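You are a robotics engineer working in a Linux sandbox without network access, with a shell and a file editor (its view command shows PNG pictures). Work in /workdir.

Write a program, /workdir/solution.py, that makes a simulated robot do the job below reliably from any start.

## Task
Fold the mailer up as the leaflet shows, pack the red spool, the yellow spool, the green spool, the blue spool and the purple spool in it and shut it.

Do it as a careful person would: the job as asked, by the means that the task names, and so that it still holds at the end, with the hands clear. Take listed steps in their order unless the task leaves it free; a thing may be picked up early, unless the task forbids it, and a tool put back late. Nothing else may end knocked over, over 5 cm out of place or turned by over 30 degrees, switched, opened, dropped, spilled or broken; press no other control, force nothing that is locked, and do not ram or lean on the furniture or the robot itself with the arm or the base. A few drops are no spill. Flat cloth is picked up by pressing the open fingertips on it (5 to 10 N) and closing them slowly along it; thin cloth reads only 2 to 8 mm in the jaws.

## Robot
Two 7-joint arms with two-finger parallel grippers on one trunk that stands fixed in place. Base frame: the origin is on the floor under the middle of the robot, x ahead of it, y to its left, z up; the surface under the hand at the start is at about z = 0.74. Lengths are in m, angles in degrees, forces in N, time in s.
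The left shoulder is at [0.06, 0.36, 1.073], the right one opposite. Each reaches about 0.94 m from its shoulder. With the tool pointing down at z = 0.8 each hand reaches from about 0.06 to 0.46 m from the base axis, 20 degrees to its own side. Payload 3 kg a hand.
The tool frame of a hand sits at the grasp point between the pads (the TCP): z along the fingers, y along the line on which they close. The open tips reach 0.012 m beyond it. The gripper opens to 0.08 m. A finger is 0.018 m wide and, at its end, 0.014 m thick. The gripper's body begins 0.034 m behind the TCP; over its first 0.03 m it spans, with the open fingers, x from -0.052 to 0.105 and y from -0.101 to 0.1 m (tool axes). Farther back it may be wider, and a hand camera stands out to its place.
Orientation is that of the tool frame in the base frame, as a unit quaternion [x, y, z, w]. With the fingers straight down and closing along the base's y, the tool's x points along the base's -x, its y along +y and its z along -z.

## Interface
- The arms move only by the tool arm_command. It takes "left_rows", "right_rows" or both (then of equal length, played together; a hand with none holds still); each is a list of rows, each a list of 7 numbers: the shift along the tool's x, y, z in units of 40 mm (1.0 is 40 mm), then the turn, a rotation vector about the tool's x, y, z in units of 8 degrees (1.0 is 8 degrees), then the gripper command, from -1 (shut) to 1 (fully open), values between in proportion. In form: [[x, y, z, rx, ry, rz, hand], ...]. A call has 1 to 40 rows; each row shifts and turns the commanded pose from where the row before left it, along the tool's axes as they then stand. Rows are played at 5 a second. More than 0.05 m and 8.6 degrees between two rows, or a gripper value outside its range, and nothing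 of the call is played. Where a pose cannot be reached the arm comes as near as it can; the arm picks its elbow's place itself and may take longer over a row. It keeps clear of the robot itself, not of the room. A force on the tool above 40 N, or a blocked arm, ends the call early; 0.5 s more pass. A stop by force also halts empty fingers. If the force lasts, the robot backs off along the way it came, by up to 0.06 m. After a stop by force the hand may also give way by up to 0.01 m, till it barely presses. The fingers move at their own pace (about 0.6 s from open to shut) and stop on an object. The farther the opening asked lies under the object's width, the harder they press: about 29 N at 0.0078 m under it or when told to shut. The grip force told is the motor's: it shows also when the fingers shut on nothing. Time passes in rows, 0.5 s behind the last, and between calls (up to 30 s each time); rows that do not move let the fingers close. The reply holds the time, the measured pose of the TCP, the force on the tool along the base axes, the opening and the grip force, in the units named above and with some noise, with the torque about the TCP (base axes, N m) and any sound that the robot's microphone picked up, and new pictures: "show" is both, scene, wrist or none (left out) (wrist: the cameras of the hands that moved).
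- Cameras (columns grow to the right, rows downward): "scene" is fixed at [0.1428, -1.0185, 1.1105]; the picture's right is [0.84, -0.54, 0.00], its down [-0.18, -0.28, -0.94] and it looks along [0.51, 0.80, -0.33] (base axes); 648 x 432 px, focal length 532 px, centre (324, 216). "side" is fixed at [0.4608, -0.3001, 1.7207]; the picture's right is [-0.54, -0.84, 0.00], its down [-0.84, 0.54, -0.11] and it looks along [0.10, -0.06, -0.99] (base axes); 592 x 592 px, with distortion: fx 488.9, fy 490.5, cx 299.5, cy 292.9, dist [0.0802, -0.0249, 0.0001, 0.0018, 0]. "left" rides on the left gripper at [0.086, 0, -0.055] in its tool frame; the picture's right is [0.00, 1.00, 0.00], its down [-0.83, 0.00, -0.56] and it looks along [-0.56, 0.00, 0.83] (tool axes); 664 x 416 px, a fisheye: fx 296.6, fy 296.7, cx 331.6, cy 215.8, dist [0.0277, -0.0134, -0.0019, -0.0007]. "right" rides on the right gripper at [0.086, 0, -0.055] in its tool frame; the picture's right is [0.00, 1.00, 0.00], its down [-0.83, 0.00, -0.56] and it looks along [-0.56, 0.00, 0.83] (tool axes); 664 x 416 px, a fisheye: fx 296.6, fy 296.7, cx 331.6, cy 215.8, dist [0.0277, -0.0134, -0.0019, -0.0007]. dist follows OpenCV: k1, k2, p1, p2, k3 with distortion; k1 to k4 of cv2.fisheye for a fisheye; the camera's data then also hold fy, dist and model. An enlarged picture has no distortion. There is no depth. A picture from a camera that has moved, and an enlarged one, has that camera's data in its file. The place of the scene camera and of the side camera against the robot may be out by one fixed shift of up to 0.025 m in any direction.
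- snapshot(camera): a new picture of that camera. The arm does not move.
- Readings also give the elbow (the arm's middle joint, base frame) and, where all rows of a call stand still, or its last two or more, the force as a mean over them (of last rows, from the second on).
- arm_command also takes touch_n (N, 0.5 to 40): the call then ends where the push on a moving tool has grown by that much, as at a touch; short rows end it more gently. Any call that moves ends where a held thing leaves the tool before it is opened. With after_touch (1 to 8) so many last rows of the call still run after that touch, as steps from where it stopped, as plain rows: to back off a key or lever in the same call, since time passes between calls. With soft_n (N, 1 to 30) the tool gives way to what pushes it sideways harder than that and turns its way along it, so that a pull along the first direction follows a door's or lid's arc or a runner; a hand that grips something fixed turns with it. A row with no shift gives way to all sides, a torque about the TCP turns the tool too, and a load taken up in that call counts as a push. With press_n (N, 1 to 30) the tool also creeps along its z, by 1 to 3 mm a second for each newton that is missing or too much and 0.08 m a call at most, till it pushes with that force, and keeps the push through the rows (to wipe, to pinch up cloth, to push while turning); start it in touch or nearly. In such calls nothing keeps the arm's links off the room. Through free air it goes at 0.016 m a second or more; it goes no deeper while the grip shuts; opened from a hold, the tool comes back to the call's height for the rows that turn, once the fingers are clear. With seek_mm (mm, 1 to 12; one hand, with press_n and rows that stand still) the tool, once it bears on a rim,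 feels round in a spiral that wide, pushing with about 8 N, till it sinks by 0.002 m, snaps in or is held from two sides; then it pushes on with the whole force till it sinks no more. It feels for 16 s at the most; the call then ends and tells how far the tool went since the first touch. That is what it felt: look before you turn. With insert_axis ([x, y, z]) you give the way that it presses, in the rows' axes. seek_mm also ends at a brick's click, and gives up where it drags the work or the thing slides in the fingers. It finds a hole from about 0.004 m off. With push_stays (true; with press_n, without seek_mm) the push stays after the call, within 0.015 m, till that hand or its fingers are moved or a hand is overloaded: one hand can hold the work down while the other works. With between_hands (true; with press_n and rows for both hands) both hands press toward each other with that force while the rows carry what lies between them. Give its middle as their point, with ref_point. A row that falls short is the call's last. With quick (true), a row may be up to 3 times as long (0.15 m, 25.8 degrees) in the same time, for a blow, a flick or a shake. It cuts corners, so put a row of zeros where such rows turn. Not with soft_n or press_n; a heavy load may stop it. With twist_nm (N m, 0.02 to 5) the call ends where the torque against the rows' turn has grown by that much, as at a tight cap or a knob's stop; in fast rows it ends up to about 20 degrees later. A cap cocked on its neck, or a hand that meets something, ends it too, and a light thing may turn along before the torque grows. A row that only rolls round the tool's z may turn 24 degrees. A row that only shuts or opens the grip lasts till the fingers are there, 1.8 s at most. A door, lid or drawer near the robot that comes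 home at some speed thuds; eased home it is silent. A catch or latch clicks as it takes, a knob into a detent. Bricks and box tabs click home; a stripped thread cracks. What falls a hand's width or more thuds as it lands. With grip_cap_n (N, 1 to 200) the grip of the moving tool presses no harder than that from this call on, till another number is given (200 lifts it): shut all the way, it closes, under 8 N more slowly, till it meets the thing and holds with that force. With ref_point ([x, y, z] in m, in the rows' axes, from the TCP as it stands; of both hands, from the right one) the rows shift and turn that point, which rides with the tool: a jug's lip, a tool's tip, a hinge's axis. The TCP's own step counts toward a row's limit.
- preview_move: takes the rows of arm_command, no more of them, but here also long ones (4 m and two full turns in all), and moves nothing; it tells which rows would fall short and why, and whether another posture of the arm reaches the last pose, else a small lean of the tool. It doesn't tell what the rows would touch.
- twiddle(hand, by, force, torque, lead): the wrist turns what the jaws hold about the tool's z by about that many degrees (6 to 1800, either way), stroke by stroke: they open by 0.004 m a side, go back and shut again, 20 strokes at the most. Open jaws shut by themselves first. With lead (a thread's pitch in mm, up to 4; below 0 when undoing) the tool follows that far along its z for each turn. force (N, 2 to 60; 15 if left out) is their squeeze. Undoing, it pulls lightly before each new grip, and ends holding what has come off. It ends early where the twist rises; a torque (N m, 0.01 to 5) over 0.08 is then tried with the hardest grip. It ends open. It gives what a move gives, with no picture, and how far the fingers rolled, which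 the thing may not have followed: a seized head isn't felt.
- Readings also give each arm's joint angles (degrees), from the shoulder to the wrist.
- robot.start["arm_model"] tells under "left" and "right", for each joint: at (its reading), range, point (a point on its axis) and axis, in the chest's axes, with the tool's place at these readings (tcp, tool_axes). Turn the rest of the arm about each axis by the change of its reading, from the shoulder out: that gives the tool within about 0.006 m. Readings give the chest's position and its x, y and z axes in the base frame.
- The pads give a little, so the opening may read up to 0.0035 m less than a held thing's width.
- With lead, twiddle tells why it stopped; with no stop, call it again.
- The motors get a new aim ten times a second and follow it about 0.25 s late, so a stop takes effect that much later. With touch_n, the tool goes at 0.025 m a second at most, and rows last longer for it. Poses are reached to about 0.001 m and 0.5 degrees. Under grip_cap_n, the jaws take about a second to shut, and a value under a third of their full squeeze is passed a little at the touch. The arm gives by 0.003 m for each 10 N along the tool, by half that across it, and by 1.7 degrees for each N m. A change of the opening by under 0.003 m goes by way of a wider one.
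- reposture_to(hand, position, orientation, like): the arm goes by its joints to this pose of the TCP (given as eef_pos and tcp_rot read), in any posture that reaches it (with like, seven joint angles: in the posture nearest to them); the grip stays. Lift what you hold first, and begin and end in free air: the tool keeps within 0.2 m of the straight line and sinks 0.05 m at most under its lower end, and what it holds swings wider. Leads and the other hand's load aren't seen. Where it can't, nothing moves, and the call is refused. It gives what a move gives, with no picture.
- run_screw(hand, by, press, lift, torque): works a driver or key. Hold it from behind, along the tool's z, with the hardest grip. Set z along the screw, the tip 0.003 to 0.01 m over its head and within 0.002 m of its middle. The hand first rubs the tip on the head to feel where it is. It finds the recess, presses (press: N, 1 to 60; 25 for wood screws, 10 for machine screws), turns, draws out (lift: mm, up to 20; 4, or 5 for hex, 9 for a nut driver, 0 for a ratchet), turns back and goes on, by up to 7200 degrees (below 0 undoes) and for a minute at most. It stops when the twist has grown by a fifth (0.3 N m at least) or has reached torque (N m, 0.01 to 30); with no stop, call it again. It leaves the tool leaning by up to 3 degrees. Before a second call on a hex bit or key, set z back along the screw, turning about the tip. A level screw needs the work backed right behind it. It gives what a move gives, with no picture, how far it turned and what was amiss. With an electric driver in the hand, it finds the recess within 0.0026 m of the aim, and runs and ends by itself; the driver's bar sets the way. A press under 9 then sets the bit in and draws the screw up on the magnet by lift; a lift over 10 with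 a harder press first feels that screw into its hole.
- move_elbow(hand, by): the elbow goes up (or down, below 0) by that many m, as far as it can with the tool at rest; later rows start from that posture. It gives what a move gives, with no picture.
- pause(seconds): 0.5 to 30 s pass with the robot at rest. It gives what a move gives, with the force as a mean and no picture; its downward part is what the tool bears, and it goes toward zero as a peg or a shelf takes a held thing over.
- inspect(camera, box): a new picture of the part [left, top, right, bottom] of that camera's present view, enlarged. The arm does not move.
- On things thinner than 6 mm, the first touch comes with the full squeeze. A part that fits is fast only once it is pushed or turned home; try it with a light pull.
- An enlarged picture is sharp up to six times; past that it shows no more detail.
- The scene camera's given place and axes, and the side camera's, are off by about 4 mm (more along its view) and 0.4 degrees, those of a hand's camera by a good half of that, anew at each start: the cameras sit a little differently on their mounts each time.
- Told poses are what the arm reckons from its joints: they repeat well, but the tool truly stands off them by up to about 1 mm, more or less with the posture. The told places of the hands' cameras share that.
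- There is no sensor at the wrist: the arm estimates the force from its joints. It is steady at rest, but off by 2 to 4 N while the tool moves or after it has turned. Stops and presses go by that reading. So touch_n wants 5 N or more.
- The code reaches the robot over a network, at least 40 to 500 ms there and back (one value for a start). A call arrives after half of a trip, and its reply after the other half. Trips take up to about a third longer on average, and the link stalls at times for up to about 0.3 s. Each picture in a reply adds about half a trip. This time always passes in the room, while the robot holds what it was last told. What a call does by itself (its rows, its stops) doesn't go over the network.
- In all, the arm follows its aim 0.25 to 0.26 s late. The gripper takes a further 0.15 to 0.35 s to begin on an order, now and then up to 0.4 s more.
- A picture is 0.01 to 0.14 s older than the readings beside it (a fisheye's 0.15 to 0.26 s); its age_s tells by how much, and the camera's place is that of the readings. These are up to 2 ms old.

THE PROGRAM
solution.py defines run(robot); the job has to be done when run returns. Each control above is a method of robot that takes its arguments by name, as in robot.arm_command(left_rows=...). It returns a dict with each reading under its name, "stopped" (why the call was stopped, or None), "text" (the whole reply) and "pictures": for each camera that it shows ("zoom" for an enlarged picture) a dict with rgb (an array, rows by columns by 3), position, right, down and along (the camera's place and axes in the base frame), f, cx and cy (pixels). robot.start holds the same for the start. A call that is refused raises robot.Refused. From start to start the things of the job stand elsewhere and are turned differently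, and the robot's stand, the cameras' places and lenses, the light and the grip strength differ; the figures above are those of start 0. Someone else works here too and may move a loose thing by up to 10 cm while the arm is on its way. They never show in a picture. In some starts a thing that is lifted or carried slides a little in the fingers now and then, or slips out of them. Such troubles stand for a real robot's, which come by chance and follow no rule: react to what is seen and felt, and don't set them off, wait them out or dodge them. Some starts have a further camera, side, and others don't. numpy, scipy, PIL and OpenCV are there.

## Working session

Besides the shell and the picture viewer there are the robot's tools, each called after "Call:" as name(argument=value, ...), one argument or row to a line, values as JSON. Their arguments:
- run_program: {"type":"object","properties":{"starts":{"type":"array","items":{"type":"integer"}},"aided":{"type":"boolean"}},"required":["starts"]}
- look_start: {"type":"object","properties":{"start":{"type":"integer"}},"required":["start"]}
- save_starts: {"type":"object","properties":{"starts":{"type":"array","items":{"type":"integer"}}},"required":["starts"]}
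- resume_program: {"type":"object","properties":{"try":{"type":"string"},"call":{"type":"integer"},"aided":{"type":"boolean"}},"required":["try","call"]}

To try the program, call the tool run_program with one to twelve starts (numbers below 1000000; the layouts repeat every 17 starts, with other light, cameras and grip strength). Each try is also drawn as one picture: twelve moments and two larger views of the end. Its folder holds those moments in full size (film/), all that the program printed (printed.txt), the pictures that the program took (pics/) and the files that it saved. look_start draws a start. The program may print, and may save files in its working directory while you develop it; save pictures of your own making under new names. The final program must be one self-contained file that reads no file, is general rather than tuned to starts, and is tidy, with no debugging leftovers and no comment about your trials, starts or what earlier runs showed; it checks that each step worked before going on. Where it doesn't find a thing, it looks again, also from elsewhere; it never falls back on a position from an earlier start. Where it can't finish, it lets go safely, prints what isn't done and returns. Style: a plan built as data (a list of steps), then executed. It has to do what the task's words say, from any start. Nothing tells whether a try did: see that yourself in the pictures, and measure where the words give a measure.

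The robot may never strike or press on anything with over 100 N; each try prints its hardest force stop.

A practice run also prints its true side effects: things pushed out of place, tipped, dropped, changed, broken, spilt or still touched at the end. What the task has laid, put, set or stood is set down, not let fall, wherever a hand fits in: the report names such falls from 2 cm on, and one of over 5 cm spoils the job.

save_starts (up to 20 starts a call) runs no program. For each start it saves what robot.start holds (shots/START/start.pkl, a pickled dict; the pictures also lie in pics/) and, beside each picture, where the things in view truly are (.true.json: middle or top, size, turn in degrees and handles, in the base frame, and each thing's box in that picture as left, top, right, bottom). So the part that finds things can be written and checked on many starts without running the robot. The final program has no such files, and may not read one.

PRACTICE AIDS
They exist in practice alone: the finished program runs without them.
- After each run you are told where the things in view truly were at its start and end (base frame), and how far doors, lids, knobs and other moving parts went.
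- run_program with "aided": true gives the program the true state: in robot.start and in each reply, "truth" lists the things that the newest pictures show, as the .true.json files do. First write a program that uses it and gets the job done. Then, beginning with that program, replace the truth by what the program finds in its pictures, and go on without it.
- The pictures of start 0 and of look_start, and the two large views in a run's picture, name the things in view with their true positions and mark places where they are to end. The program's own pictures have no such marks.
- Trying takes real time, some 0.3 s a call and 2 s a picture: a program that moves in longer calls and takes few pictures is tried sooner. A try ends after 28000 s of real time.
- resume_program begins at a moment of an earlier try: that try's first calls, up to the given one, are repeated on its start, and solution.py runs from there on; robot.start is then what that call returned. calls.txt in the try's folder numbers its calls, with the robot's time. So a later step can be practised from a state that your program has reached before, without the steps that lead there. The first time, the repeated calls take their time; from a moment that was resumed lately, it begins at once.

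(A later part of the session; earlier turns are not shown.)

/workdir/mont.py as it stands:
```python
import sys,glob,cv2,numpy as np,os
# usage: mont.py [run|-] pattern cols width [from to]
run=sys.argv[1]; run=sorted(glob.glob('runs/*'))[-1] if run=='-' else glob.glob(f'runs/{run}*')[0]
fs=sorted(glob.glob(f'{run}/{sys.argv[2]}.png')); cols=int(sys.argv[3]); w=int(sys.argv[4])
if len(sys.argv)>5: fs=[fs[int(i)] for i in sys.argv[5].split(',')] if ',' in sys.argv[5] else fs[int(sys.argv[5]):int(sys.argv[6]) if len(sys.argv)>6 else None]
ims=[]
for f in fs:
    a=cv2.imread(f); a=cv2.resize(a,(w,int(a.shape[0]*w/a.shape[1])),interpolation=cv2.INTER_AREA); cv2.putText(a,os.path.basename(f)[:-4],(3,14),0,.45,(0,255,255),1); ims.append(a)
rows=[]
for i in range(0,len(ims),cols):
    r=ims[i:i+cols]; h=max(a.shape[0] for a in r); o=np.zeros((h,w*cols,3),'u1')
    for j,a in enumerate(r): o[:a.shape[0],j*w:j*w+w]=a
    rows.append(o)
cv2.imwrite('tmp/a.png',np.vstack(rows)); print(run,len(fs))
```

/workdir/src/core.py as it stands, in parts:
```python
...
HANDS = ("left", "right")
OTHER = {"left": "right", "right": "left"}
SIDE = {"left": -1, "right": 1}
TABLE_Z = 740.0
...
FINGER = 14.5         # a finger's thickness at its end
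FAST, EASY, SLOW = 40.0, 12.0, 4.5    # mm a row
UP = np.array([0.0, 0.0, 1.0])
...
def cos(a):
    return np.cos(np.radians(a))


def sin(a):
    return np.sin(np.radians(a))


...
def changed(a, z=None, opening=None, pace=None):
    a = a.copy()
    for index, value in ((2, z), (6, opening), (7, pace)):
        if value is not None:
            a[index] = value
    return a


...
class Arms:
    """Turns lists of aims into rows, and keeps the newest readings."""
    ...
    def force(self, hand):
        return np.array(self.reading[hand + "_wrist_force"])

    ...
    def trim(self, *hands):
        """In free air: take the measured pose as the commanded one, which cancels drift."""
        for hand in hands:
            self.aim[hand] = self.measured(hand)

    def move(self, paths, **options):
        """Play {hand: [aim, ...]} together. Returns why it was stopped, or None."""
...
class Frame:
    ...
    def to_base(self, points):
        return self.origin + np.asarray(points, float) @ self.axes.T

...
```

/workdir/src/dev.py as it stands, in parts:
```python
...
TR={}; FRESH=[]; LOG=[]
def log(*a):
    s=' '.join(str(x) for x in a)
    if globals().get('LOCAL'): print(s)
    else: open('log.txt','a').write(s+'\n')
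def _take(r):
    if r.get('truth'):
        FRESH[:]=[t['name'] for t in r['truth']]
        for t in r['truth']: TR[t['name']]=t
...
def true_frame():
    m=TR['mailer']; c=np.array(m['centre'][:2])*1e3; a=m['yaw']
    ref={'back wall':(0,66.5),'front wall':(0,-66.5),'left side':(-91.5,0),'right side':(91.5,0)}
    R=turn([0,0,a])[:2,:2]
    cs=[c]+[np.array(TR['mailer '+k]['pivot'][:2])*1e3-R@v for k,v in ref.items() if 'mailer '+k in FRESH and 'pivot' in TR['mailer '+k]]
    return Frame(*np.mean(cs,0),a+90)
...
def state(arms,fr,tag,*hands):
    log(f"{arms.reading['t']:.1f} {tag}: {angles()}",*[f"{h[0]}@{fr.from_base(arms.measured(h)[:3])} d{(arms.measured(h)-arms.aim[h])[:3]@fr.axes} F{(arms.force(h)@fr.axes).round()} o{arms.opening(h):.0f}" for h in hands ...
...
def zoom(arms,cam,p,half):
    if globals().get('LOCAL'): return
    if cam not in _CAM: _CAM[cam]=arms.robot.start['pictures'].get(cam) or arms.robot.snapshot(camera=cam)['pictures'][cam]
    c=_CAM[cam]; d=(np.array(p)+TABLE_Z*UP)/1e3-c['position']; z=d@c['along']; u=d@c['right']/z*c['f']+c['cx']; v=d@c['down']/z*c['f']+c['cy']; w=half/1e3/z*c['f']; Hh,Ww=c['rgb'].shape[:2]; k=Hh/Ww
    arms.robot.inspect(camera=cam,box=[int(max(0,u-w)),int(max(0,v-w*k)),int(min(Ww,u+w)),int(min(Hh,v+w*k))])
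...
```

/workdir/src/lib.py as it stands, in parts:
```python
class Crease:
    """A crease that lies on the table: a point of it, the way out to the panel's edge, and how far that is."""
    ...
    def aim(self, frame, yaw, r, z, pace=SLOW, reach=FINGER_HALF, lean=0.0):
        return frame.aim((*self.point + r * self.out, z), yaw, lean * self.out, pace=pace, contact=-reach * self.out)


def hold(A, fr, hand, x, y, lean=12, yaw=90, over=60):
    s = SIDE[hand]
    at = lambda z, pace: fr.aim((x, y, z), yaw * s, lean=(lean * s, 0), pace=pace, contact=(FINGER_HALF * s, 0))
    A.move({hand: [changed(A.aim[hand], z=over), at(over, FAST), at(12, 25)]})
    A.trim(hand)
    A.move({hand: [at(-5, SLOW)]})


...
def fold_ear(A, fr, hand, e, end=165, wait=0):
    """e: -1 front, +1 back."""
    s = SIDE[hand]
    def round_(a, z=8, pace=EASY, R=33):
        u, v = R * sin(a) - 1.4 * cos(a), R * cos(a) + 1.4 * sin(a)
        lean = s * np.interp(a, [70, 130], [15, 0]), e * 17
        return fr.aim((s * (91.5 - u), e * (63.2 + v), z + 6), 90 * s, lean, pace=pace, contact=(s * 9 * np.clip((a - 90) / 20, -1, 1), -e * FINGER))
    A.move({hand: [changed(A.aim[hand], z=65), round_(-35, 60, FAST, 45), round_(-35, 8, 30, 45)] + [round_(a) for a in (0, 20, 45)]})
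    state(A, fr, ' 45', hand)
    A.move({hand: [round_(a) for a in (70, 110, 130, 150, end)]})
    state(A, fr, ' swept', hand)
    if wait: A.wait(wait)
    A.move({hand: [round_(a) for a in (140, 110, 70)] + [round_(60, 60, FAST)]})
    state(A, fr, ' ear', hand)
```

Call:
resume_program(
  try="016_start9",
  call=28,
  aided=true,
)

```text
start 9: the program ran to its end; ended at 165 s after 35 calls; force stops 1, the hardest at 60 N; side effects: sample box inner is still touched; sample box back is still touched; picture: runs/019_start9/film.png
truly, at the start (base frame, m): mailer middle [0.538, -0.371, 0.741], turned -69.0 degrees; red spool middle [0.544, -0.568, 0.751], turned -3.0 degrees; mailer inside top [0.539, -0.371, 0.743], turned -69.0 degrees; yellow spool middle [0.657, -0.544, 0.751], turned -110.0 degrees; green spool middle [0.42, -0.554, 0.751], turned 93.0 degrees; blue spool middle [0.515, -0.116, 0.751], turned 23.0 degrees; purple spool middle [0.619, -0.074, 0.751], turned -94.0 degrees; mailer right front ear middle [0.492, -0.51, 0.741], turned to -0.0 degrees (shut 90.0, open 0.0); mailer inner wall middle [0.406, -0.421, 0.741], turned to 0.0 degrees (shut 90.0, open 0.0); mailer wall top middle [0.43, -0.412, 0.741], turned to -0.0 degrees (shut 90.0, open 0.0); mailer left back ear middle [0.581, -0.233, 0.741], turned to 0.0 degrees (shut 90.0, open 0.0); mailer left side middle [0.497, -0.264, 0.741], turned to 0.0 degrees (shut 90.0, open 0.0); mailer front wall middle [0.454, -0.403, 0.741], turned to -0.0 degrees (shut 90.0, open 0.0); mailer right side middle [0.578, -0.478, 0.741], turned to 0.0 degrees (shut 90.0, open 0.0); mailer left lid wing middle [0.666, -0.212, 0.741], turned to 0.0 degrees (shut 90.0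, open 0.0); mailer left front ear middle [0.412, -0.297, 0.741], turned to -0.0 degrees (shut 90.0, open 0.0)
truly, at the end (base frame, m): mailer middle [0.481, -0.203, 0.741], turned -90.0 degrees; red spool middle [0.544, -0.568, 0.751], turned -3.0 degrees; mailer inside top [0.483, -0.203, 0.743], turned -90.0 degrees; yellow spool middle [0.657, -0.544, 0.751], turned -110.0 degrees; green spool middle [0.42, -0.554, 0.751], turned 93.0 degrees; blue spool middle [0.45, 0.081, 0.751], turned 23.0 degrees; purple spool middle [0.559, 0.08, 0.751], turned -94.0 degrees; mailer wall top middle [0.417, -0.203, 0.787], turned to 88.4 degrees (shut 90.0, open 0.0); mailer inner wall middle [0.443, -0.203, 0.784], turned to 10.8 degrees (shut 90.0, open 0.0); mailer front wall middle [0.414, -0.203, 0.764], turned to 89.1 degrees (shut 90.0, open 0.0); mailer left back ear middle [0.547, -0.137, 0.764], turned to 83.2 degrees (shut 90.0, open 0.0); mailer back wall middle [0.57, -0.203, 0.741], turned to -0.0 degrees (shut 90.0, open 0.0); mailer left front ear middle [0.422, -0.14, 0.764], turned to 98.3 degrees (shut 90.0, open 0.0); mailer right front ear middle [0.424, -0.267, 0.764], turned to 102.4 degrees (shut 90.0, open 0.0); mailer left lid wing middle [0.657, -0.1, 0.742], turned to 0.3 degrees (shut 90.0, open 0.0); mailer lid middle [0.654, -0.204, 0.742], turned to 0.2 degrees (shut 90.0, open 0.0)
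truly, parts that move: mailer right front ear turns from 90 (shut) to 0 (open) degrees: -0 at the start, -0.5 to 158.9 on the way, 102.4 at the end; mailer inner wall turns from 90 (shut) to 0 (open) degrees: 0 at the start, 0 to 14 on the way, 10.8 at the end; mailer wall top turns from 90 (shut) to 0 (open) degrees: -0 at the start, -0 to 88.4 on the way, 88.4 at the end; mailer left back ear turns from 90 (shut) to 0 (open) degrees: 0 at the start, -0.7 to 161.9 on the way, 83.2 at the end; mailer left side turns from 90 (shut) to 0 (open) degrees: 0 at the start, 0 to 82.1 on the way, 78.1 at the end; mailer front wall turns from 90 (shut) to 0 (open) degrees: -0 at the start, -0 to 90.1 on the way, 89.1 at the end; mailer right side turns from 90 (shut) to 0 (open) degrees: 0 at the start, 0 to 83.5 on the way, 74.1 at the end; mailer left lid wing turns from 90 (shut) to 0 (open) degrees: 0 at the start, 0 to 0.3 on the way, 0.3 at the end
```

```bash
cd /workdir && ./lg
```

```text
88.2 45: lbe=41 ls=82 rs=79 |473,-201,1 y-90 t0 l@[-79 103 8.9] d[-1.7 1.9 1.4] F[-4 2 6] o0
90.6 swept: lbe=162 ls=77 rs=79 |473,-201,1 y-90 t0 l@[-72.6 45.6 10.4] d[-0 0.1 0.6] F[2 -2 3] o0
93.2 ear: lbe=83 ls=77 rs=79 |473,-201,1 y-90 t0 l@[-72 93.8 59.3] d[-0.3 -0.6 -0.2] F[1 -1 4] o0
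97.1 45: lfe=43 ls=80 rs=79 |474,-202,1 y-90 t0 l@[-78.3 -100.9 8.8] d[-1 0.1 1.3] F[-5 -4 9] o0
99.5 swept: lbe=83 lfe=160 ls=76 rs=79 |474,-202,1 y-90 t0 l@[-72.4 -45.1 9.8] d[0.2 0.5 0.1] F[-0 -1 3] o0
104.8 ear: lfe=91 ls=76 rs=79 |474,-202,1 y-90 t0 l@[-72.5 -94.8 59 ] d[-0.8 -0.4 -0.5] F[-0 -2 5] o0
113.6 45: lbe=83 lfe=91 ls=78 rbe=46 rs=84 |474,-202,1 y-90 t0 r@[77.3 101.3 8.9] d[-0 0.2 1.4] F[5 3 -3] o0
116.1 swept: lbe=83 lfe=91 ls=78 rbe=156 rs=76 |474,-202,1 y-90 t0 r@[71.7 45 10.1] d[-0.9 -0.5 0.4] F[3 3 -7] o0
118.7 ear: lbe=83 lfe=91 ls=78 rbe=80 rs=75 |475,-203,1 y-90 t0 r@[71.9 94.1 59.9] d[0.1 -0.4 0.4] F[0 1 -6] o0
123.4 45: lbe=83 lfe=90 ls=78 rfe=43 rs=81 |476,-202,1 y-91 t0 r@[77.4 -101.7 8.8] d[0.1 -0.7 1.3] F[6 1 -3] o0
125.8 swept: lbe=83 lfe=90 ls=78 rbe=80 rfe=159 rs=74 |476,-202,1 y-91 t0 r@[72.3 -45.8 9.6] d[-0.3 -0.2 -0.1] F[1 1 -7] o0
131.2 ear: lbe=83 lfe=90 ls=78 rfe=90 rs=74 |476,-202,1 y-91 t0 r@[71.6 -94.9 59.4] d[-0.2 -0.5 -0.1] F[1 1 -5] o0
139.4 hold: lbe=83 lfe=90 ls=78 rbe=80 rfe=89 |475,-202,1 y-91 t0 l@[-50.4 36.3 3.5] d[0.6 0.6 8.5] F[-5 -4 18] o0
146.4 lift: fw=36 iw=14 lbe=83 lfe=90 ls=78 rbe=80 rfe=89 wt=29 |477,-203,1 y-90 t0 r@[15.8 -124.6 75.6] d[0.8 -0.5 1.2] F[2 -2 -2] o0
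148.8 rel: fw=12 lbe=83 lfe=90 ls=78 rbe=80 rfe=89 wt=10 |477,-203,1 y-90 t0 r@[15.6 -176.6 28 ] d[0.6 -0.2 0.3] F[1 3 -7] o0
152.6 hold: fw=12 lbe=83 ls=78 rfe=89 wt=10 |477,-203,2 y-90 t0 l@[-65.1 99.8 5 ] d[0.8 1.1 8.1] F[-3 -5 20] o0
157.4 (-97, 75): fw=38 iw=13 lbe=83 lfe=90 ls=78 wt=44 |480,-203,1 y-90 t0 r@[0.6 -137 75.4] d[0.6 -0.5 0.4] F[1 -1 -2] o50
159.1 (-66, 79): fw=58 iw=13 lbe=83 lfe=90 rfe=89 wt=52 |480,-203,1 y-90 t0 r@[0.7 -105.3 79.9] d[0.7 0.2 0.9] F[2 -1 -2] o50
160.5 (-45, 75): fw=72 iw=11 lbe=83 lfe=90 rfe=89 wt=57 |480,-203,1 y-90 t0 r@[0.8 -84 76.2] d[0.8 0.5 1.2] F[4 -0 -3] o50
162.5 (-20, 49): fw=90 iw=13 lbe=83 lfe=106 rfe=114 wt=75 |480,-203,1 y-90 t0 r@[0.7 -57.6 50.6] d[0.7 1.9 1.6] F[4 2 -1] o50
163.7 (-22, 35): fw=90 iw=14 lbe=83 lfe=103 rfe=111 wt=87 |480,-203,1 y-90 t0 r@[0.7 -58 43.3] d[0.7 3.5 8.3] F[5 3 16] o50
 STOP stopped in row 3 (right hand): the force on the tool passed its limit at 60 N (the readings are from after the stop); the commanded pose is now the measured one
TROUBLE stop [('run', 255), ('main', 288), ('front', 273), ('move', 108), ('note', 231)]
```

```bash
cd /workdir
cat > e11.py <<'E'
def front(A):
    fr=true_frame(); h='right'
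    A.move({h:[changed(A.aim[h],z=60),fr.aim((100,-150,60),90),fr.aim((15,-185,60),90)]})
    hold(A,fr,'left',-60,35,0); fr=true_frame(); state(A,fr,'hold','left')
    c=Crease((15,-66.5),(0,-1),95.5); L=95.5
    at=lambda r,z,pace=SLOW:c.aim(fr,90,r,z,pace,FINGER)
    A.move({h:[at(L+6,6,30)]}); A.trim(h)
    R=lambda a:L-4.5-.08*a
    A.move({h:[at(L+4,-.3),at(R(0),-.3),at(R(0),-.3)]+[at(R(a)*cos(a),R(a)*sin(a)-.3,6) for a in np.arange(3,61,3)]}); state(A,fr,'lift',h)
    if TR['mailer front wall']['now']<20: return
    A.move({h:[at((L+6)*cos(a),L*sin(a)-5,EASY) for a in (50,35,20)]}); state(A,fr,'rel',h)
    hold(A,fr,'left',-75,100); fr=true_frame(); state(A,fr,'hold','left')
    lead=lambda y,z,o=50,pace=8:fr.aim((0,y-FINGER-o/2,z),90,opening=o,pace=pace)
    A.move({h:[lead(-190,18,0,FAST),lead(-165,18)]})
    for P in ([(-157,20),(-147,40),(-130,58),(-114,68),(-95,74)],[(-80,78),(-66,79)],[(-45,75)],[(-28,64)],[(-20,49)],[(-22,35)],[(-25,17)]):
        stop=A.move({h:[lead(*p) for p in P]},**({'touch_n':18} if P[0][1]<40 and len(P)==1 else {})); state(A,fr,str(P[-1]),h)
        if stop: return
    zoom(A,'scene',fr.to_base((0,-50,30)),120)
    for o in (30,18,12,7):
        A.move({h:[fr.aim((0,-63,17),90,opening=o)]}); state(A,fr,f'o{o}',h); log(A.reading['right_finger_force'])
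    A.move({h:[fr.aim((0,-63,17),90,opening=30)]}); state(A,fr,f'open',h)
def main(robot):
    A=Arms(robot); _take(robot.start); fr=true_frame()
    A.move({'right':[changed(A.aim['right'],z=25)]}); A.trim('right')
    for h in ('left','right'):
        s=SIDE[h]
        if h=='right':
            A.move({'right':[changed(A.aim['right'],z=65),fr.aim((130,100,65),90)]})
        hold(A,fr,OTHER[h],-s*70,0,over=60 if h=='right' else 15)
        fr=true_frame()
        for e in (1,-1): fold_ear(A,fr,h,e,165 if e>0 else 125+8*s,2*(e>0))
    front(A)
E
python3 - <<'E'
s=open('/workdir/src/lib.py').read()
s=s.replace("""(0, 20, 45)]})
    state(A, fr, ' 45', hand)
    A.move({hand: [round_(a) for a in (70, 110, 130, 150, end)]})""","""(0, 20, 45, 70, 110, 130, 150, end) if a <= end]})""").replace("for a in (140, 110, 70)] + [round_(60, 60, FAST)]","for a in (140, 110, 70, 50) if a < end] + [round_(50, 60, FAST)]")
open('/workdir/src/lib.py','w').write(s)
E
./mk e11.py
```

```text
(no output)
```

Call:
resume_program(
  try="016_start9",
  call=28,
  aided=true,
)

```text
start 9: the program ran to its end; ended at 162 s after 31 calls; force stops 0; side effects: sample box inner is still touched; sample box back is still touched; picture: runs/020_start9/film.png
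truly, at the start (base frame, m): mailer middle [0.538, -0.371, 0.741], turned -69.0 degrees; red spool middle [0.544, -0.568, 0.751], turned -3.0 degrees; mailer inside top [0.539, -0.371, 0.743], turned -69.0 degrees; yellow spool middle [0.657, -0.544, 0.751], turned -110.0 degrees; green spool middle [0.42, -0.554, 0.751], turned 93.0 degrees; blue spool middle [0.515, -0.116, 0.751], turned 23.0 degrees; purple spool middle [0.619, -0.074, 0.751], turned -94.0 degrees; mailer right front ear middle [0.492, -0.51, 0.741], turned to -0.0 degrees (shut 90.0, open 0.0); mailer inner wall middle [0.406, -0.421, 0.741], turned to 0.0 degrees (shut 90.0, open 0.0); mailer wall top middle [0.43, -0.412, 0.741], turned to -0.0 degrees (shut 90.0, open 0.0); mailer left back ear middle [0.581, -0.233, 0.741], turned to 0.0 degrees (shut 90.0, open 0.0); mailer left side middle [0.497, -0.264, 0.741], turned to 0.0 degrees (shut 90.0, open 0.0); mailer front wall middle [0.454, -0.403, 0.741], turned to -0.0 degrees (shut 90.0, open 0.0); mailer right side middle [0.578, -0.478, 0.741], turned to 0.0 degrees (shut 90.0, open 0.0); mailer left lid wing middle [0.666, -0.212, 0.741], turned to 0.0 degrees (shut 90.0, open 0.0); mailer left front ear middle [0.412, -0.297, 0.741], turned to -0.0 degrees (shut 90.0, open 0.0)
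truly, at the end (base frame, m): mailer middle [0.481, -0.204, 0.741], turned -90.0 degrees; red spool middle [0.544, -0.568, 0.751], turned -3.0 degrees; mailer inside top [0.483, -0.204, 0.743], turned -90.0 degrees; yellow spool middle [0.657, -0.544, 0.751], turned -110.0 degrees; green spool middle [0.42, -0.554, 0.751], turned 93.0 degrees; blue spool middle [0.45, 0.081, 0.751], turned 23.0 degrees; purple spool middle [0.559, 0.08, 0.751], turned -94.0 degrees; mailer wall top middle [0.418, -0.204, 0.788], turned to 55.3 degrees (shut 90.0, open 0.0); mailer inner wall middle [0.443, -0.204, 0.788], turned to 38.9 degrees (shut 90.0, open 0.0); mailer left back ear middle [0.544, -0.136, 0.766], turned to 91.3 degrees (shut 90.0, open 0.0); mailer front wall middle [0.415, -0.204, 0.764], turned to 90.8 degrees (shut 90.0, open 0.0); mailer back wall middle [0.57, -0.204, 0.741], turned to 0.0 degrees (shut 90.0, open 0.0); mailer left front ear middle [0.421, -0.139, 0.767], turned to 96.0 degrees (shut 90.0, open 0.0); mailer right front ear middle [0.42, -0.269, 0.766], turned to 94.4 degrees (shut 90.0, open 0.0); mailer left lid wing middle [0.657, -0.1, 0.742], turned to 0.2 degrees (shut 90.0, open 0.0); mailer left side middle [0.481, -0.11, 0.764], turned to 84.0 degrees (shut 90.0, open 0.0)
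truly, parts that move: mailer right front ear turns from 90 (shut) to 0 (open) degrees: -0 at the start, -0.5 to 124.6 on the way, 94.4 at the end; mailer inner wall turns from 90 (shut) to 0 (open) degrees: 0 at the start, 0 to 38.9 on the way, 38.9 at the end; mailer wall top turns from 90 (shut) to 0 (open) degrees: -0 at the start, -0 to 57.6 on the way, 55.3 at the end; mailer left back ear turns from 90 (shut) to 0 (open) degrees: 0 at the start, -0.7 to 161.4 on the way, 91.3 at the end; mailer left side turns from 90 (shut) to 0 (open) degrees: 0 at the start, 0 to 87.1 on the way, 84 at the end; mailer front wall turns from 90 (shut) to 0 (open) degrees: -0 at the start, -0 to 91.6 on the way, 90.8 at the end; mailer right side turns from 90 (shut) to 0 (open) degrees: 0 at the start, 0 to 79.8 on the way, 77.2 at the end; mailer left lid wing turns from 90 (shut) to 0 (open) degrees: 0 at the start, 0 to 0.2 on the way, 0.2 at the end
```

```bash
cd /workdir && ./lg; ./calls "" 22
```

```text
90.0 swept: lbe=161 ls=75 rs=79 |473,-201,1 y-90 t0 l@[-73 46.2 10.2] d[-0.4 0.6 0.5] F[1 -2 5] o0
95.6 ear: lbe=92 ls=75 rs=79 |473,-201,1 y-90 t0 l@[-75.6 98.9 59.5] d[-0.3 -0.1 -0 ] F[1 -1 3] o0
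100.7 swept: lfe=115 ls=87 rs=79 |474,-202,1 y-90 t0 l@[-52.6 -62.9 10.2] d[-0.3 0.5 -0 ] F[1 -2 5] o0
102.8 ear: lfe=58 ls=78 rs=79 |474,-202,1 y-90 t0 l@[-74.9 -98.7 58.9] d[0.4 0.3 -0.6] F[-1 -2 3] o0
113.3 swept: lbe=92 lfe=58 ls=78 rbe=158 rs=75 |474,-202,1 y-90 t0 r@[72.4 44.8 9.9] d[-0.2 -0.8 0.2] F[3 3 -5] o0
118.8 ear: lbe=91 lfe=58 ls=78 rbe=88 rs=75 |476,-203,1 y-90 t0 r@[74.9 97.9 60 ] d[-0.3 -1.2 0.5] F[1 0 -6] o0
125.0 swept: lbe=91 lfe=58 ls=78 rfe=125 rs=80 |477,-202,1 y-90 t0 r@[57.3 -55.7 10.3] d[-0.1 -0.1 0.6] F[3 0 -5] o0
127.4 ear: lbe=91 lfe=58 ls=78 rfe=63 rs=77 |477,-202,1 y-90 t0 r@[75.4 -99.9 58.6] d[0.2 -0.9 -0.9] F[2 2 -6] o0
135.6 hold: lbe=91 lfe=58 ls=78 rbe=88 rfe=63 |477,-203,1 y-90 t0 l@[-50.7 35.7 3.4] d[1.1 1.1 8.4] F[-3 -4 18] o0
142.6 lift: fw=35 iw=12 lbe=92 lfe=68 ls=76 rbe=88 rfe=65 wt=32 |479,-203,1 y-90 t0 r@[16.3 -125.7 74.9] d[1.3 -1.6 0.5] F[5 -2 -5] o0
145.0 rel: fw=12 lbe=92 lfe=58 ls=76 rbe=88 rfe=63 wt=12 |479,-203,1 y-90 t0 r@[15.7 -176.6 27.5] d[0.7 -0.2 -0.2] F[0 2 -8] o0
148.7 hold: fw=12 lbe=91 ls=76 rfe=63 wt=12 |479,-204,2 y-90 t0 l@[-66.4 98.6 5.3] d[0.6 0.6 8.4] F[-5 -6 21] o0
154.3 (-95, 74): fw=44 iw=12 lbe=91 lfe=73 ls=76 wt=38 |480,-204,1 y-90 t0 r@[1.1 -136.3 75.6] d[1.1 -1.8 1.6] F[2 -1 -2] o50
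155.9 (-66, 79): fw=64 iw=12 lbe=91 lfe=82 ls=76 wt=42 |480,-204,1 y-90 t0 r@[1 -106.6 80.9] d[1 -1.1 1.9] F[3 0 -2] o50
157.3 (-45, 75): fw=79 iw=12 lbe=91 lfe=86 rfe=90 wt=46 |480,-204,1 y-90 t0 r@[1 -84.4 77 ] d[1 0.1 2 ] F[3 2 -1] o50
158.8 (-28, 64): fw=91 iw=13 lbe=91 lfe=101 ls=80 rfe=110 wt=52 |480,-204,1 y-90 t0 r@[1.1 -66.9 66.6] d[1.1 0.6 2.6] F[1 2 -0] o50
160.2 (-20, 49): fw=92 iw=28 lbe=91 lfe=101 ls=83 rfe=110 wt=58 |480,-204,1 y-90 t0 r@[1.2 -61.1 52.8] d[1.2 -1.6 3.8] F[5 -2 2] o50
161.7 (-22, 35): fw=91 iw=39 lbe=91 lfe=96 ls=84 rfe=94 wt=55 |481,-204,1 y-90 t0 r@[0.7 -60.1 49.7] d[0 0 0] F[1 -3 2] o50
/workdir/runs/020_start9
38 106.9;39 108.4;40 113.3;41 116.1 s pause;42 118.8;43 125.0;44 127.4;45 131.5;46 134.0;47 135.6;48 136.8;49 142.6;50 145.0;51 147.1;52 148.7;53 150.5;54 154.3;55 155.9;56 157.3;57 158.8;58 160.2;59 161.7;
```

```bash
cd /workdir && cat >> src/dev.py <<'E'
def wzoom(arms,hand,p,w=60):
    c=arms.robot.snapshot(camera=hand)['pictures'][hand]; d=(np.array(p)+TABLE_Z*UP)/1e3-c['position']; q=np.array([d@c['right'],d@c['down']]); r=np.hypot(*q); u,v=q/r*np.arctan2(r,d@c['along'])*c['f']+[c['cx'],c['cy']]
    arms.robot.inspect(camera=hand,box=[int(max(0,u-w)),int(max(0,v-w*.63)),int(min(664,u+w)),int(min(416,v+w*.63))])
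E
cat > e12.py <<'E'
def main(robot):
    A=Arms(robot); _take(robot.start); fr=true_frame(); h='right'
    A.move({'left':[changed(A.aim['left'],z=25)]}); A.trim('left')
    A.move({'left':[fr.aim((-60,130,25),-90),fr.aim((-60,130,15),-170,lean=(0,22))]}); state(A,fr,'look',*HANDS)
    wzoom(A,'left',fr.to_base((-20,-60,40)),100)
    zoom(A,'scene',fr.to_base((60,-55,40)),50)
    zoom(A,'side',fr.to_base((0,-55,40)),130)
    fr=true_frame()
    lead=lambda y,z,o=50,pace=SLOW:fr.aim((0,y-FINGER-o/2,z),90,opening=o,pace=pace)
    for z in (46,43,40,54,44,40,36,32):
        A.move({h:[lead(-18,z)]}); state(A,fr,str(z),h)
        if A.force(h)[2]>18 and z<40: break
E
./mk e12.py
```

```text
(no output)
```

Call:
resume_program(
  try="020_start9",
  call=59,
  aided=true,
)

```text
start 9: the program ran to its end; ended at 167 s after 2 calls; force stops 0; side effects: sample box inner is still touched; picture: runs/021_start9/film.png
truly, at the start (base frame, m): mailer middle [0.538, -0.371, 0.741], turned -69.0 degrees; red spool middle [0.544, -0.568, 0.751], turned -3.0 degrees; mailer inside top [0.539, -0.371, 0.743], turned -69.0 degrees; yellow spool middle [0.657, -0.544, 0.751], turned -110.0 degrees; green spool middle [0.42, -0.554, 0.751], turned 93.0 degrees; blue spool middle [0.515, -0.116, 0.751], turned 23.0 degrees; purple spool middle [0.619, -0.074, 0.751], turned -94.0 degrees; mailer right front ear middle [0.492, -0.51, 0.741], turned to -0.0 degrees (shut 90.0, open 0.0); mailer inner wall middle [0.406, -0.421, 0.741], turned to 0.0 degrees (shut 90.0, open 0.0); mailer wall top middle [0.43, -0.412, 0.741], turned to -0.0 degrees (shut 90.0, open 0.0); mailer left back ear middle [0.581, -0.233, 0.741], turned to 0.0 degrees (shut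 90.0, open 0.0); mailer left side middle [0.497, -0.264, 0.741], turned to 0.0 degrees (shut 90.0, open 0.0); mailer front wall middle [0.454, -0.403, 0.741], turned to -0.0 degrees (shut 90.0, open 0.0); mailer right side middle [0.578, -0.478, 0.741], turned to 0.0 degrees (shut 90.0, open 0.0); mailer left lid wing middle [0.666, -0.212, 0.741], turned to 0.0 degrees (shut 90.0, open 0.0); mailer left front ear middle [0.412, -0.297, 0.741], turned to -0.0 degrees (shut 90.0, open 0.0)
truly, at the end (base frame, m): mailer middle [0.482, -0.204, 0.741], turned -90.0 degrees; red spool middle [0.544, -0.568, 0.751], turned -3.0 degrees; mailer inside top [0.483, -0.204, 0.743], turned -90.0 degrees; yellow spool middle [0.657, -0.544, 0.751], turned -110.0 degrees; green spool middle [0.42, -0.554, 0.751], turned 93.0 degrees; blue spool middle [0.45, 0.081, 0.751], turned 23.0 degrees; purple spool middle [0.559, 0.08, 0.751], turned -94.0 degrees; mailer wall top middle [0.419, -0.204, 0.788], turned to 56.0 degrees (shut 90.0, open 0.0); mailer inner wall middle [0.443, -0.204, 0.788], turned to 38.4 degrees (shut 90.0, open 0.0); mailer front wall middle [0.415, -0.204, 0.764], turned to 90.8 degrees (shut 90.0, open 0.0); mailer left lid wing middle [0.657, -0.1, 0.742], turned to 0.2 degrees (shut 90.0, open 0.0); mailer left back ear middle [0.544, -0.135, 0.766], turned to 91.3 degrees (shut 90.0, open 0.0); mailer left front ear middle [0.421, -0.139, 0.767], turned to 96.0 degrees (shut 90.0, open 0.0); mailer right front ear middle [0.421, -0.269, 0.766], turned to 94.6 degrees (shut 90.0, open 0.0); mailer lid middle [0.655, -0.204, 0.741], turned to -0.0 degrees (shut 90.0, open 0.0); mailer back wall middle [0.571, -0.204, 0.741], turned to 0.0 degrees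 (shut 90.0, open 0.0)
truly, parts that move: mailer right front ear turns from 90 (shut) to 0 (open) degrees: -0 at the start, -0.5 to 124.6 on the way, 94.6 at the end; mailer inner wall turns from 90 (shut) to 0 (open) degrees: 0 at the start, 0 to 38.9 on the way, 38.4 at the end; mailer wall top turns from 90 (shut) to 0 (open) degrees: -0 at the start, -0 to 57.6 on the way, 56 at the end; mailer left back ear turns from 90 (shut) to 0 (open) degrees: 0 at the start, -0.7 to 161.4 on the way, 91.3 at the end; mailer left side turns from 90 (shut) to 0 (open) degrees: 0 at the start, 0 to 87.1 on the way, 84 at the end; mailer front wall turns from 90 (shut) to 0 (open) degrees: -0 at the start, -0 to 91.6 on the way, 90.8 at the end; mailer right side turns from 90 (shut) to 0 (open) degrees: 0 at the start, 0 to 79.8 on the way, 77.2 at the end; mailer left lid wing turns from 90 (shut) to 0 (open) degrees: 0 at the start, 0 to 0.2 on the way, 0.2 at the end
```

```bash
cd /workdir && ./lg; python3 mont.py - 'pics/*' 3 600
```

```text
 TEXT left hand out of reach, approached as far as the arm can: row 12 (row 12: the arm would meet the other arm; short by 0.001 m and 7.0 degrees)
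TROUBLE reach [('run', 253), ('main', 262), ('move', 108), ('note', 230)]
Traceback (most recent call last):
  File "/workdir/mont.py", line 14, in <module>
    cv2.imwrite('tmp/a.png',np.vstack(rows)); print(run,len(fs))
                            ~~~~~~~~~^^^^^^
    return _nx.concatenate(arrs, 0, dtype=dtype, casting=casting)
           ~~~~~~~~~~~~~~~^^^^^^^^^^^^^^^^^^^^^^^^^^^^^^^^^^^^^^^
ValueError: need at least one array to concatenate
```

View /workdir/tmp/a.png

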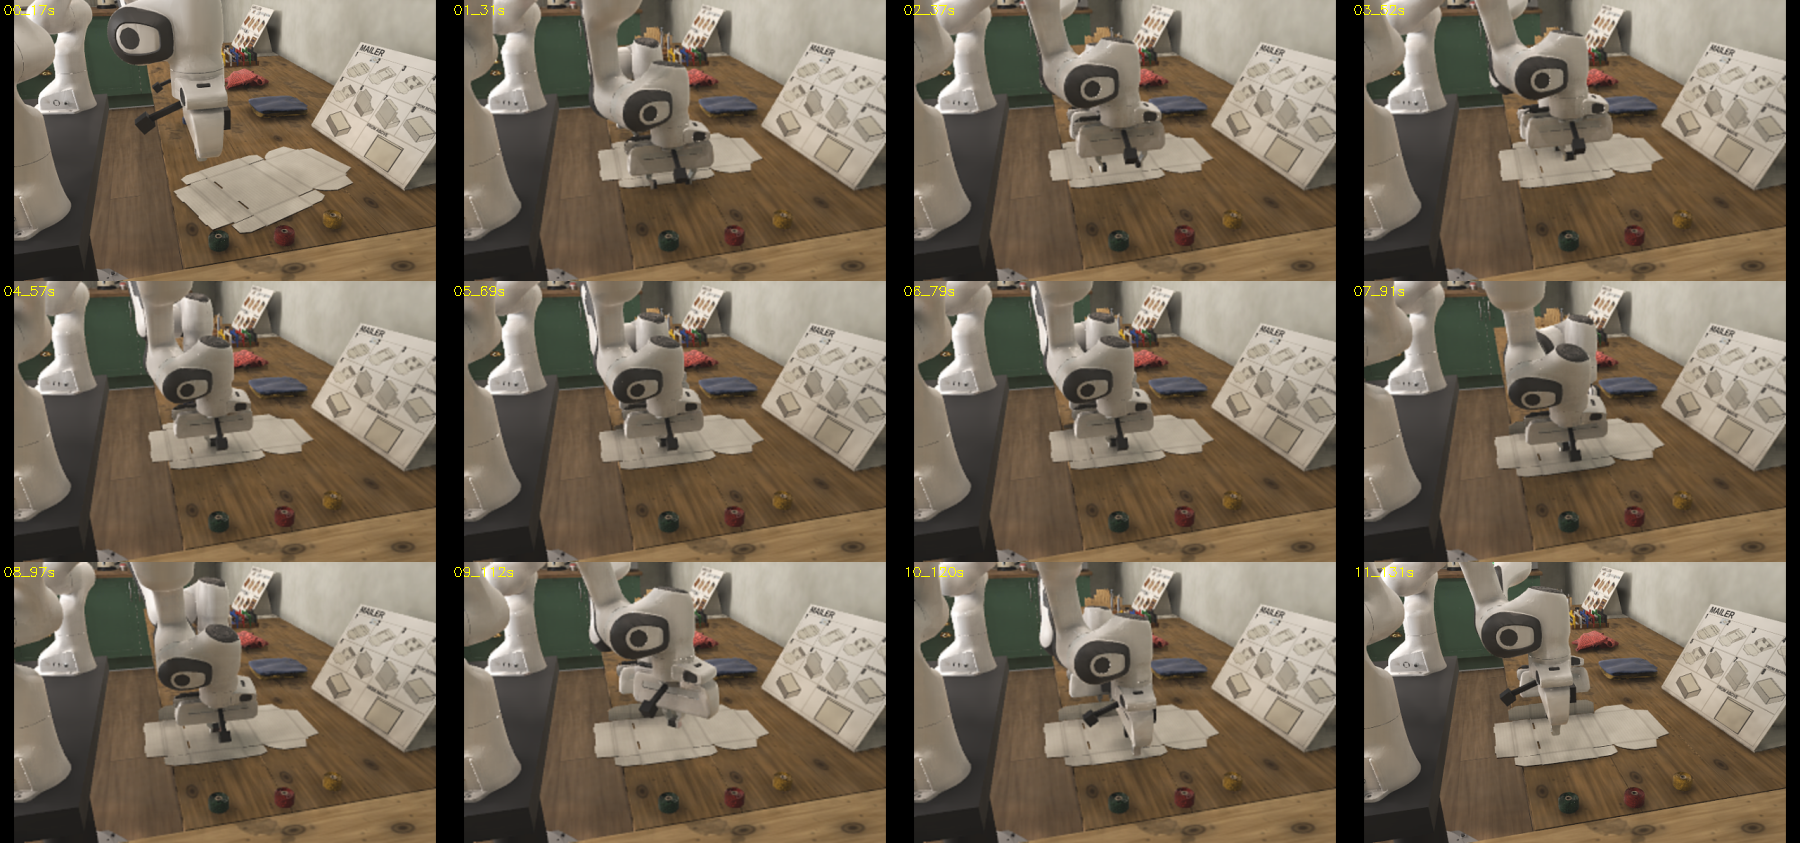

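```bash
cd /workdir && sed -i 's/fr.aim((-60,130,25),-90),fr.aim((-60,130,15),-170,lean=(0,22))/fr.aim((-130,120,25),-90),fr.aim((-130,120,15),-160,lean=(-7,20))/' e12.py && ./mk e12.py
```

```text
(no output)
```

Call:
resume_program(
  try="020_start9",
  call=59,
  aided=true,
)

```text
start 9: the program ran to its end; ended at 178 s after 16 calls; force stops 0; side effects: sample box inner is still touched; picture: runs/022_start9/film.png
truly, at the start (base frame, m): mailer middle [0.538, -0.371, 0.741], turned -69.0 degrees; red spool middle [0.544, -0.568, 0.751], turned -3.0 degrees; mailer inside top [0.539, -0.371, 0.743], turned -69.0 degrees; yellow spool middle [0.657, -0.544, 0.751], turned -110.0 degrees; green spool middle [0.42, -0.554, 0.751], turned 93.0 degrees; blue spool middle [0.515, -0.116, 0.751], turned 23.0 degrees; purple spool middle [0.619, -0.074, 0.751], turned -94.0 degrees; mailer right front ear middle [0.492, -0.51, 0.741], turned to -0.0 degrees (shut 90.0, open 0.0); mailer inner wall middle [0.406, -0.421, 0.741], turned to 0.0 degrees (shut 90.0, open 0.0); mailer wall top middle [0.43, -0.412, 0.741], turned to -0.0 degrees (shut 90.0, open 0.0); mailer left back ear middle [0.581, -0.233, 0.741], turned to 0.0 degrees (shut 90.0, open 0.0); mailer left side middle [0.497, -0.264, 0.741], turned to 0.0 degrees (shut 90.0, open 0.0); mailer front wall middle [0.454, -0.403, 0.741], turned to -0.0 degrees (shut 90.0, open 0.0); mailer right side middle [0.578, -0.478, 0.741], turned to 0.0 degrees (shut 90.0, open 0.0); mailer left lid wing middle [0.666, -0.212, 0.741], turned to 0.0 degrees (shut 90.0, open 0.0); mailer left front ear middle [0.412, -0.297, 0.741], turned to -0.0 degrees (shut 90.0, open 0.0)
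truly, at the end (base frame, m): mailer middle [0.483, -0.204, 0.741], turned -90.0 degrees; red spool middle [0.544, -0.568, 0.751], turned -3.0 degrees; mailer inside top [0.485, -0.204, 0.743], turned -90.0 degrees; yellow spool middle [0.657, -0.544, 0.751], turned -110.0 degrees; green spool middle [0.42, -0.554, 0.751], turned 93.0 degrees; blue spool middle [0.45, 0.081, 0.751], turned 23.0 degrees; purple spool middle [0.559, 0.08, 0.751], turned -94.0 degrees; mailer wall top middle [0.42, -0.204, 0.787], turned to 81.9 degrees (shut 90.0, open 0.0); mailer inner wall middle [0.441, -0.204, 0.775], turned to 43.6 degrees (shut 90.0, open 0.0); mailer front wall middle [0.416, -0.204, 0.764], turned to 89.3 degrees (shut 90.0, open 0.0); mailer left lid wing middle [0.659, -0.1, 0.742], turned to 0.2 degrees (shut 90.0, open 0.0); mailer left front ear middle [0.421, -0.141, 0.765], turned to 92.3 degrees (shut 90.0, open 0.0); mailer right front ear middle [0.421, -0.268, 0.765], turned to 92.3 degrees (shut 90.0, open 0.0); mailer left back ear middle [0.546, -0.137, 0.765], turned to 91.3 degrees (shut 90.0, open 0.0); mailer left side middle [0.483, -0.112, 0.764], turned to 88.3 degrees (shut 90.0, open 0.0); mailer right side middle [0.483, -0.296, 0.764], turned to 88.3 degrees (shut 90.0, open 0.0)
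truly, parts that move: mailer right front ear turns from 90 (shut) to 0 (open) degrees: -0 at the start, -0 to 95.4 on the way, 92.3 at the end; mailer inner wall turns from 90 (shut) to 0 (open) degrees: 0 at the start, 0 to 48.4 on the way, 43.6 at the end; mailer wall top turns from 90 (shut) to 0 (open) degrees: -0 at the start, -0 to 81.9 on the way, 81.9 at the end; mailer left back ear turns from 90 (shut) to 0 (open) degrees: 0 at the start, 0 to 91.3 on the way, 91.3 at the end; mailer left side turns from 90 (shut) to 0 (open) degrees: 0 at the start, 0 to 88.3 on the way, 88.3 at the end; mailer front wall turns from 90 (shut) to 0 (open) degrees: -0 at the start, -0 to 90.8 on the way, 89.3 at the end; mailer right side turns from 90 (shut) to 0 (open) degrees: 0 at the start, 0 to 88.3 on the way, 88.3 at the end; mailer left lid wing turns from 90 (shut) to 0 (open) degrees: 0 at the start, 0 to 0.2 on the way, 0.2 at the end
```

```bash
cd /workdir && ./lg; python3 mont.py - 'pics/*' 2 700
```

```text
166.1 look: fw=91 iw=38 lbe=91 lfe=96 ls=84 rfe=95 rs=85 wt=56 |481,-204,1 y-90 t0 l@[-130 120.3 15.1] d[-0 0.3 0.1] F[1 -3 5] o0 r@[0.6 -61.5 49.4] d[0 0.4 -0.1] F[1 -2 3] o50
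170.0 46: fw=91 iw=42 lbe=91 lfe=96 ls=85 rfe=95 rs=85 wt=60 |482,-204,1 y-90 t0 r@[-0.1 -57 45.9] d[-0.1 0.5 -0.1] F[1 -2 3] o50
170.9 43: fw=91 iw=45 lbe=91 lfe=96 ls=85 rfe=95 rs=85 wt=62 |482,-204,1 y-90 t0 r@[-0.2 -56.9 43.2] d[-0.2 0.6 0.2] F[-0 -2 5] o50
171.9 40: fw=91 iw=48 lbe=91 lfe=95 ls=86 rfe=95 rs=86 wt=62 |482,-204,1 y-90 t0 r@[-0.5 -56.5 40.9] d[-0.5 1 0.9] F[1 -2 6] o50
173.6 54: fw=87 iw=37 lbe=91 lfe=89 ls=86 rfe=90 rs=85 wt=56 |483,-204,1 y-90 t0 r@[-0.3 -56.9 52.6] d[-0.3 0.6 -1.4] F[-1 -1 -0] o50
175.0 44: fw=87 iw=43 lbe=91 lfe=90 ls=86 rfe=90 rs=86 wt=65 |483,-204,1 y-90 t0 r@[0 -57.3 43.3] d[0 0.2 -0.7] F[-2 -1 3] o50
176.0 40: fw=88 iw=44 lbe=91 lfe=91 ls=87 rfe=92 rs=86 wt=71 |483,-204,1 y-90 t0 r@[-0 -56.8 39.3] d[-0 0.7 -0.7] F[-0 -2 3] o50
177.0 36: fw=89 iw=44 lbe=91 lfe=92 ls=87 rfe=92 rs=87 wt=76 |483,-204,1 y-90 t0 r@[0.1 -57.3 35.9] d[0.1 0.2 -0.1] F[-0 -1 3] o50
177.9 32: fw=89 iw=44 lbe=91 lfe=92 ls=88 rfe=92 rs=88 wt=82 |483,-204,1 y-90 t0 r@[0.1 -56.8 31.3] d[0.1 0.7 -0.7] F[-1 -2 3] o50
runs/022_start9 6
```

```bash
cd /workdir && python3 mont.py - 'pics/*zoom' 2 700 0 2
cat > e12.py <<'E'
def main(robot):
    A=Arms(robot); _take(robot.start); fr=true_frame(); h='right'
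    A.move({'left':[changed(A.aim['left'],z=25)]}); A.trim('left')
    A.move({'left':[fr.aim((-130,120,25),-90),fr.aim((-130,120,15),-160,lean=(-7,20))]})
    fr=true_frame()
    lead=lambda y,z,o=50,pace=SLOW:fr.aim((0,y-FINGER-o/2,z),90,opening=o,pace=pace)
    for p in ((-20,35),(-23,25),(-26,17)):
        A.move({h:[lead(*p)]}); state(A,fr,str(p),h)
    fr=true_frame()
    for o in (36,26,18,12,7):
        A.move({h:[fr.aim((0,-63,17),90,opening=o)]*3}); state(A,fr,f'o{o}',h); log(A.reading['right_finger_force'])
    wzoom(A,'left',fr.to_base((-20,-60,25)),100)
    A.move({h:[fr.aim((0,-63,17),90,opening=30)]*3}); state(A,fr,f'open',h)
E
./mk e12.py
```

```text
runs/022_start9 2
```

View /workdir/tmp/a.png

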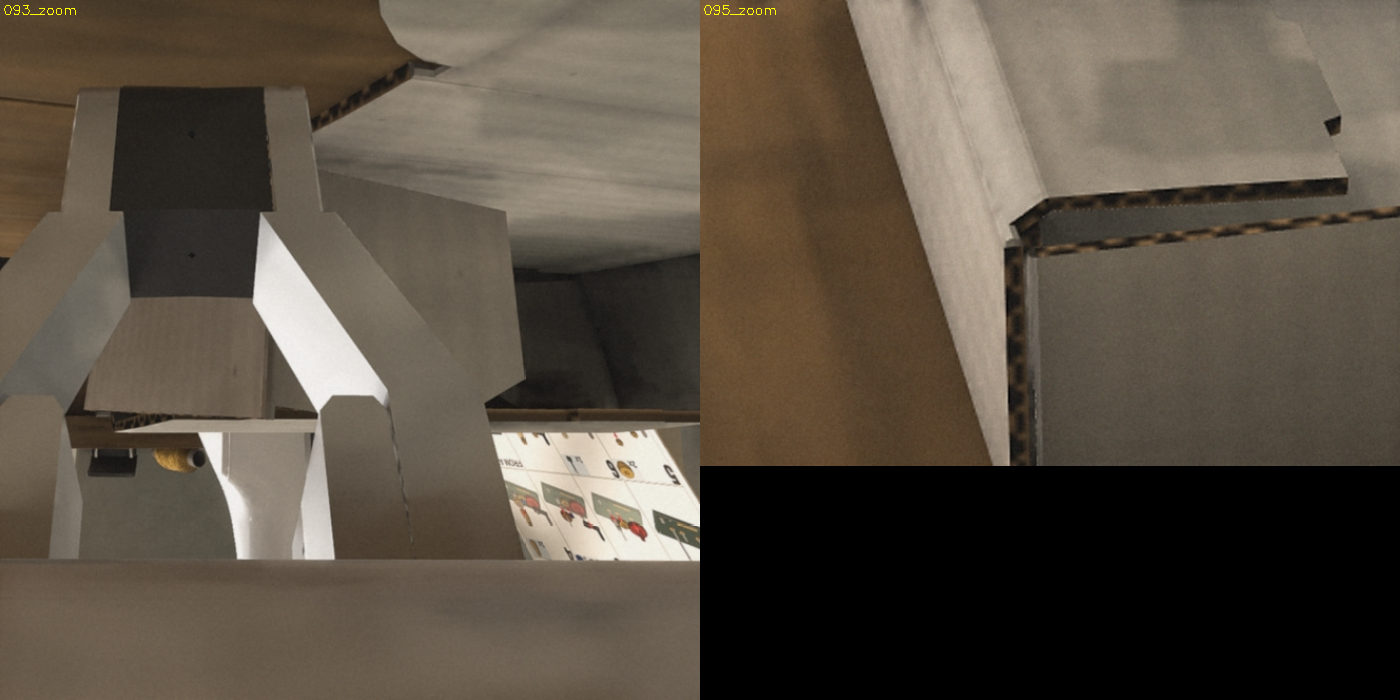

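Call:
resume_program(
  try="020_start9",
  call=59,
  aided=true,
)

```text
start 9: the program ran to its end; ended at 181 s after 13 calls; force stops 0; side effects: sample box front is still touched; sample box inner is still touched; picture: runs/023_start9/film.png
truly, at the start (base frame, m): mailer middle [0.538, -0.371, 0.741], turned -69.0 degrees; red spool middle [0.544, -0.568, 0.751], turned -3.0 degrees; mailer inside top [0.539, -0.371, 0.743], turned -69.0 degrees; yellow spool middle [0.657, -0.544, 0.751], turned -110.0 degrees; green spool middle [0.42, -0.554, 0.751], turned 93.0 degrees; blue spool middle [0.515, -0.116, 0.751], turned 23.0 degrees; purple spool middle [0.619, -0.074, 0.751], turned -94.0 degrees; mailer right front ear middle [0.492, -0.51, 0.741], turned to -0.0 degrees (shut 90.0, open 0.0); mailer inner wall middle [0.406, -0.421, 0.741], turned to 0.0 degrees (shut 90.0, open 0.0); mailer wall top middle [0.43, -0.412, 0.741], turned to -0.0 degrees (shut 90.0, open 0.0); mailer left back ear middle [0.581, -0.233, 0.741], turned to 0.0 degrees (shut 90.0, open 0.0); mailer left side middle [0.497, -0.264, 0.741], turned to 0.0 degrees (shut 90.0, open 0.0); mailer front wall middle [0.454, -0.403, 0.741], turned to -0.0 degrees (shut 90.0, open 0.0); mailer right side middle [0.578, -0.478, 0.741], turned to 0.0 degrees (shut 90.0, open 0.0); mailer left lid wing middle [0.666, -0.212, 0.741], turned to 0.0 degrees (shut 90.0, open 0.0); mailer left front ear middle [0.412, -0.297, 0.741], turned to -0.0 degrees (shut 90.0, open 0.0)
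truly, at the end (base frame, m): mailer middle [0.481, -0.203, 0.741], turned -89.0 degrees; red spool middle [0.544, -0.568, 0.751], turned -3.0 degrees; mailer inside top [0.483, -0.203, 0.743], turned -89.0 degrees; yellow spool middle [0.657, -0.544, 0.751], turned -110.0 degrees; green spool middle [0.42, -0.554, 0.751], turned 93.0 degrees; blue spool middle [0.45, 0.081, 0.751], turned 23.0 degrees; purple spool middle [0.559, 0.08, 0.751], turned -94.0 degrees; mailer front wall middle [0.401, -0.204, 0.76], turned to 54.9 degrees (shut 90.0, open 0.0); mailer wall top middle [0.389, -0.204, 0.782], turned to 49.0 degrees (shut 90.0, open 0.0); mailer inner wall middle [0.411, -0.204, 0.793], turned to 55.7 degrees (shut 90.0, open 0.0); mailer left lid wing middle [0.656, -0.098, 0.742], turned to 0.2 degrees (shut 90.0, open 0.0); mailer right front ear middle [0.414, -0.272, 0.769], turned to 80.3 degrees (shut 90.0, open 0.0); mailer left back ear middle [0.543, -0.132, 0.768], turned to 90.8 degrees (shut 90.0, open 0.0); mailer left side middle [0.48, -0.108, 0.764], turned to 80.3 degrees (shut 90.0, open 0.0); mailer right side middle [0.482, -0.299, 0.764], turned to 79.6 degrees (shut 90.0, open 0.0); mailer back wall middle [0.57, -0.202, 0.742], turned to 0.0 degrees (shut 90.0, open 0.0)
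truly, parts that move: mailer right front ear turns from 90 (shut) to 0 (open) degrees: -0 at the start, -0 to 94.6 on the way, 80.3 at the end; mailer inner wall turns from 90 (shut) to 0 (open) degrees: 0 at the start, 0 to 75.2 on the way, 55.7 at the end; mailer wall top turns from 90 (shut) to 0 (open) degrees: -0 at the start, -0 to 82.2 on the way, 49 at the end; mailer left back ear turns from 90 (shut) to 0 (open) degrees: 0 at the start, 0 to 91.3 on the way, 90.8 at the end; mailer left side turns from 90 (shut) to 0 (open) degrees: 0 at the start, 0 to 88.2 on the way, 80.3 at the end; mailer front wall turns from 90 (shut) to 0 (open) degrees: -0 at the start, -0 to 90.8 on the way, 54.9 at the end; mailer right side turns from 90 (shut) to 0 (open) degrees: 0 at the start, 0 to 88.2 on the way, 79.6 at the end; mailer left lid wing turns from 90 (shut) to 0 (open) degrees: 0 at the start, 0 to 0.2 on the way, 0.2 at the end
```

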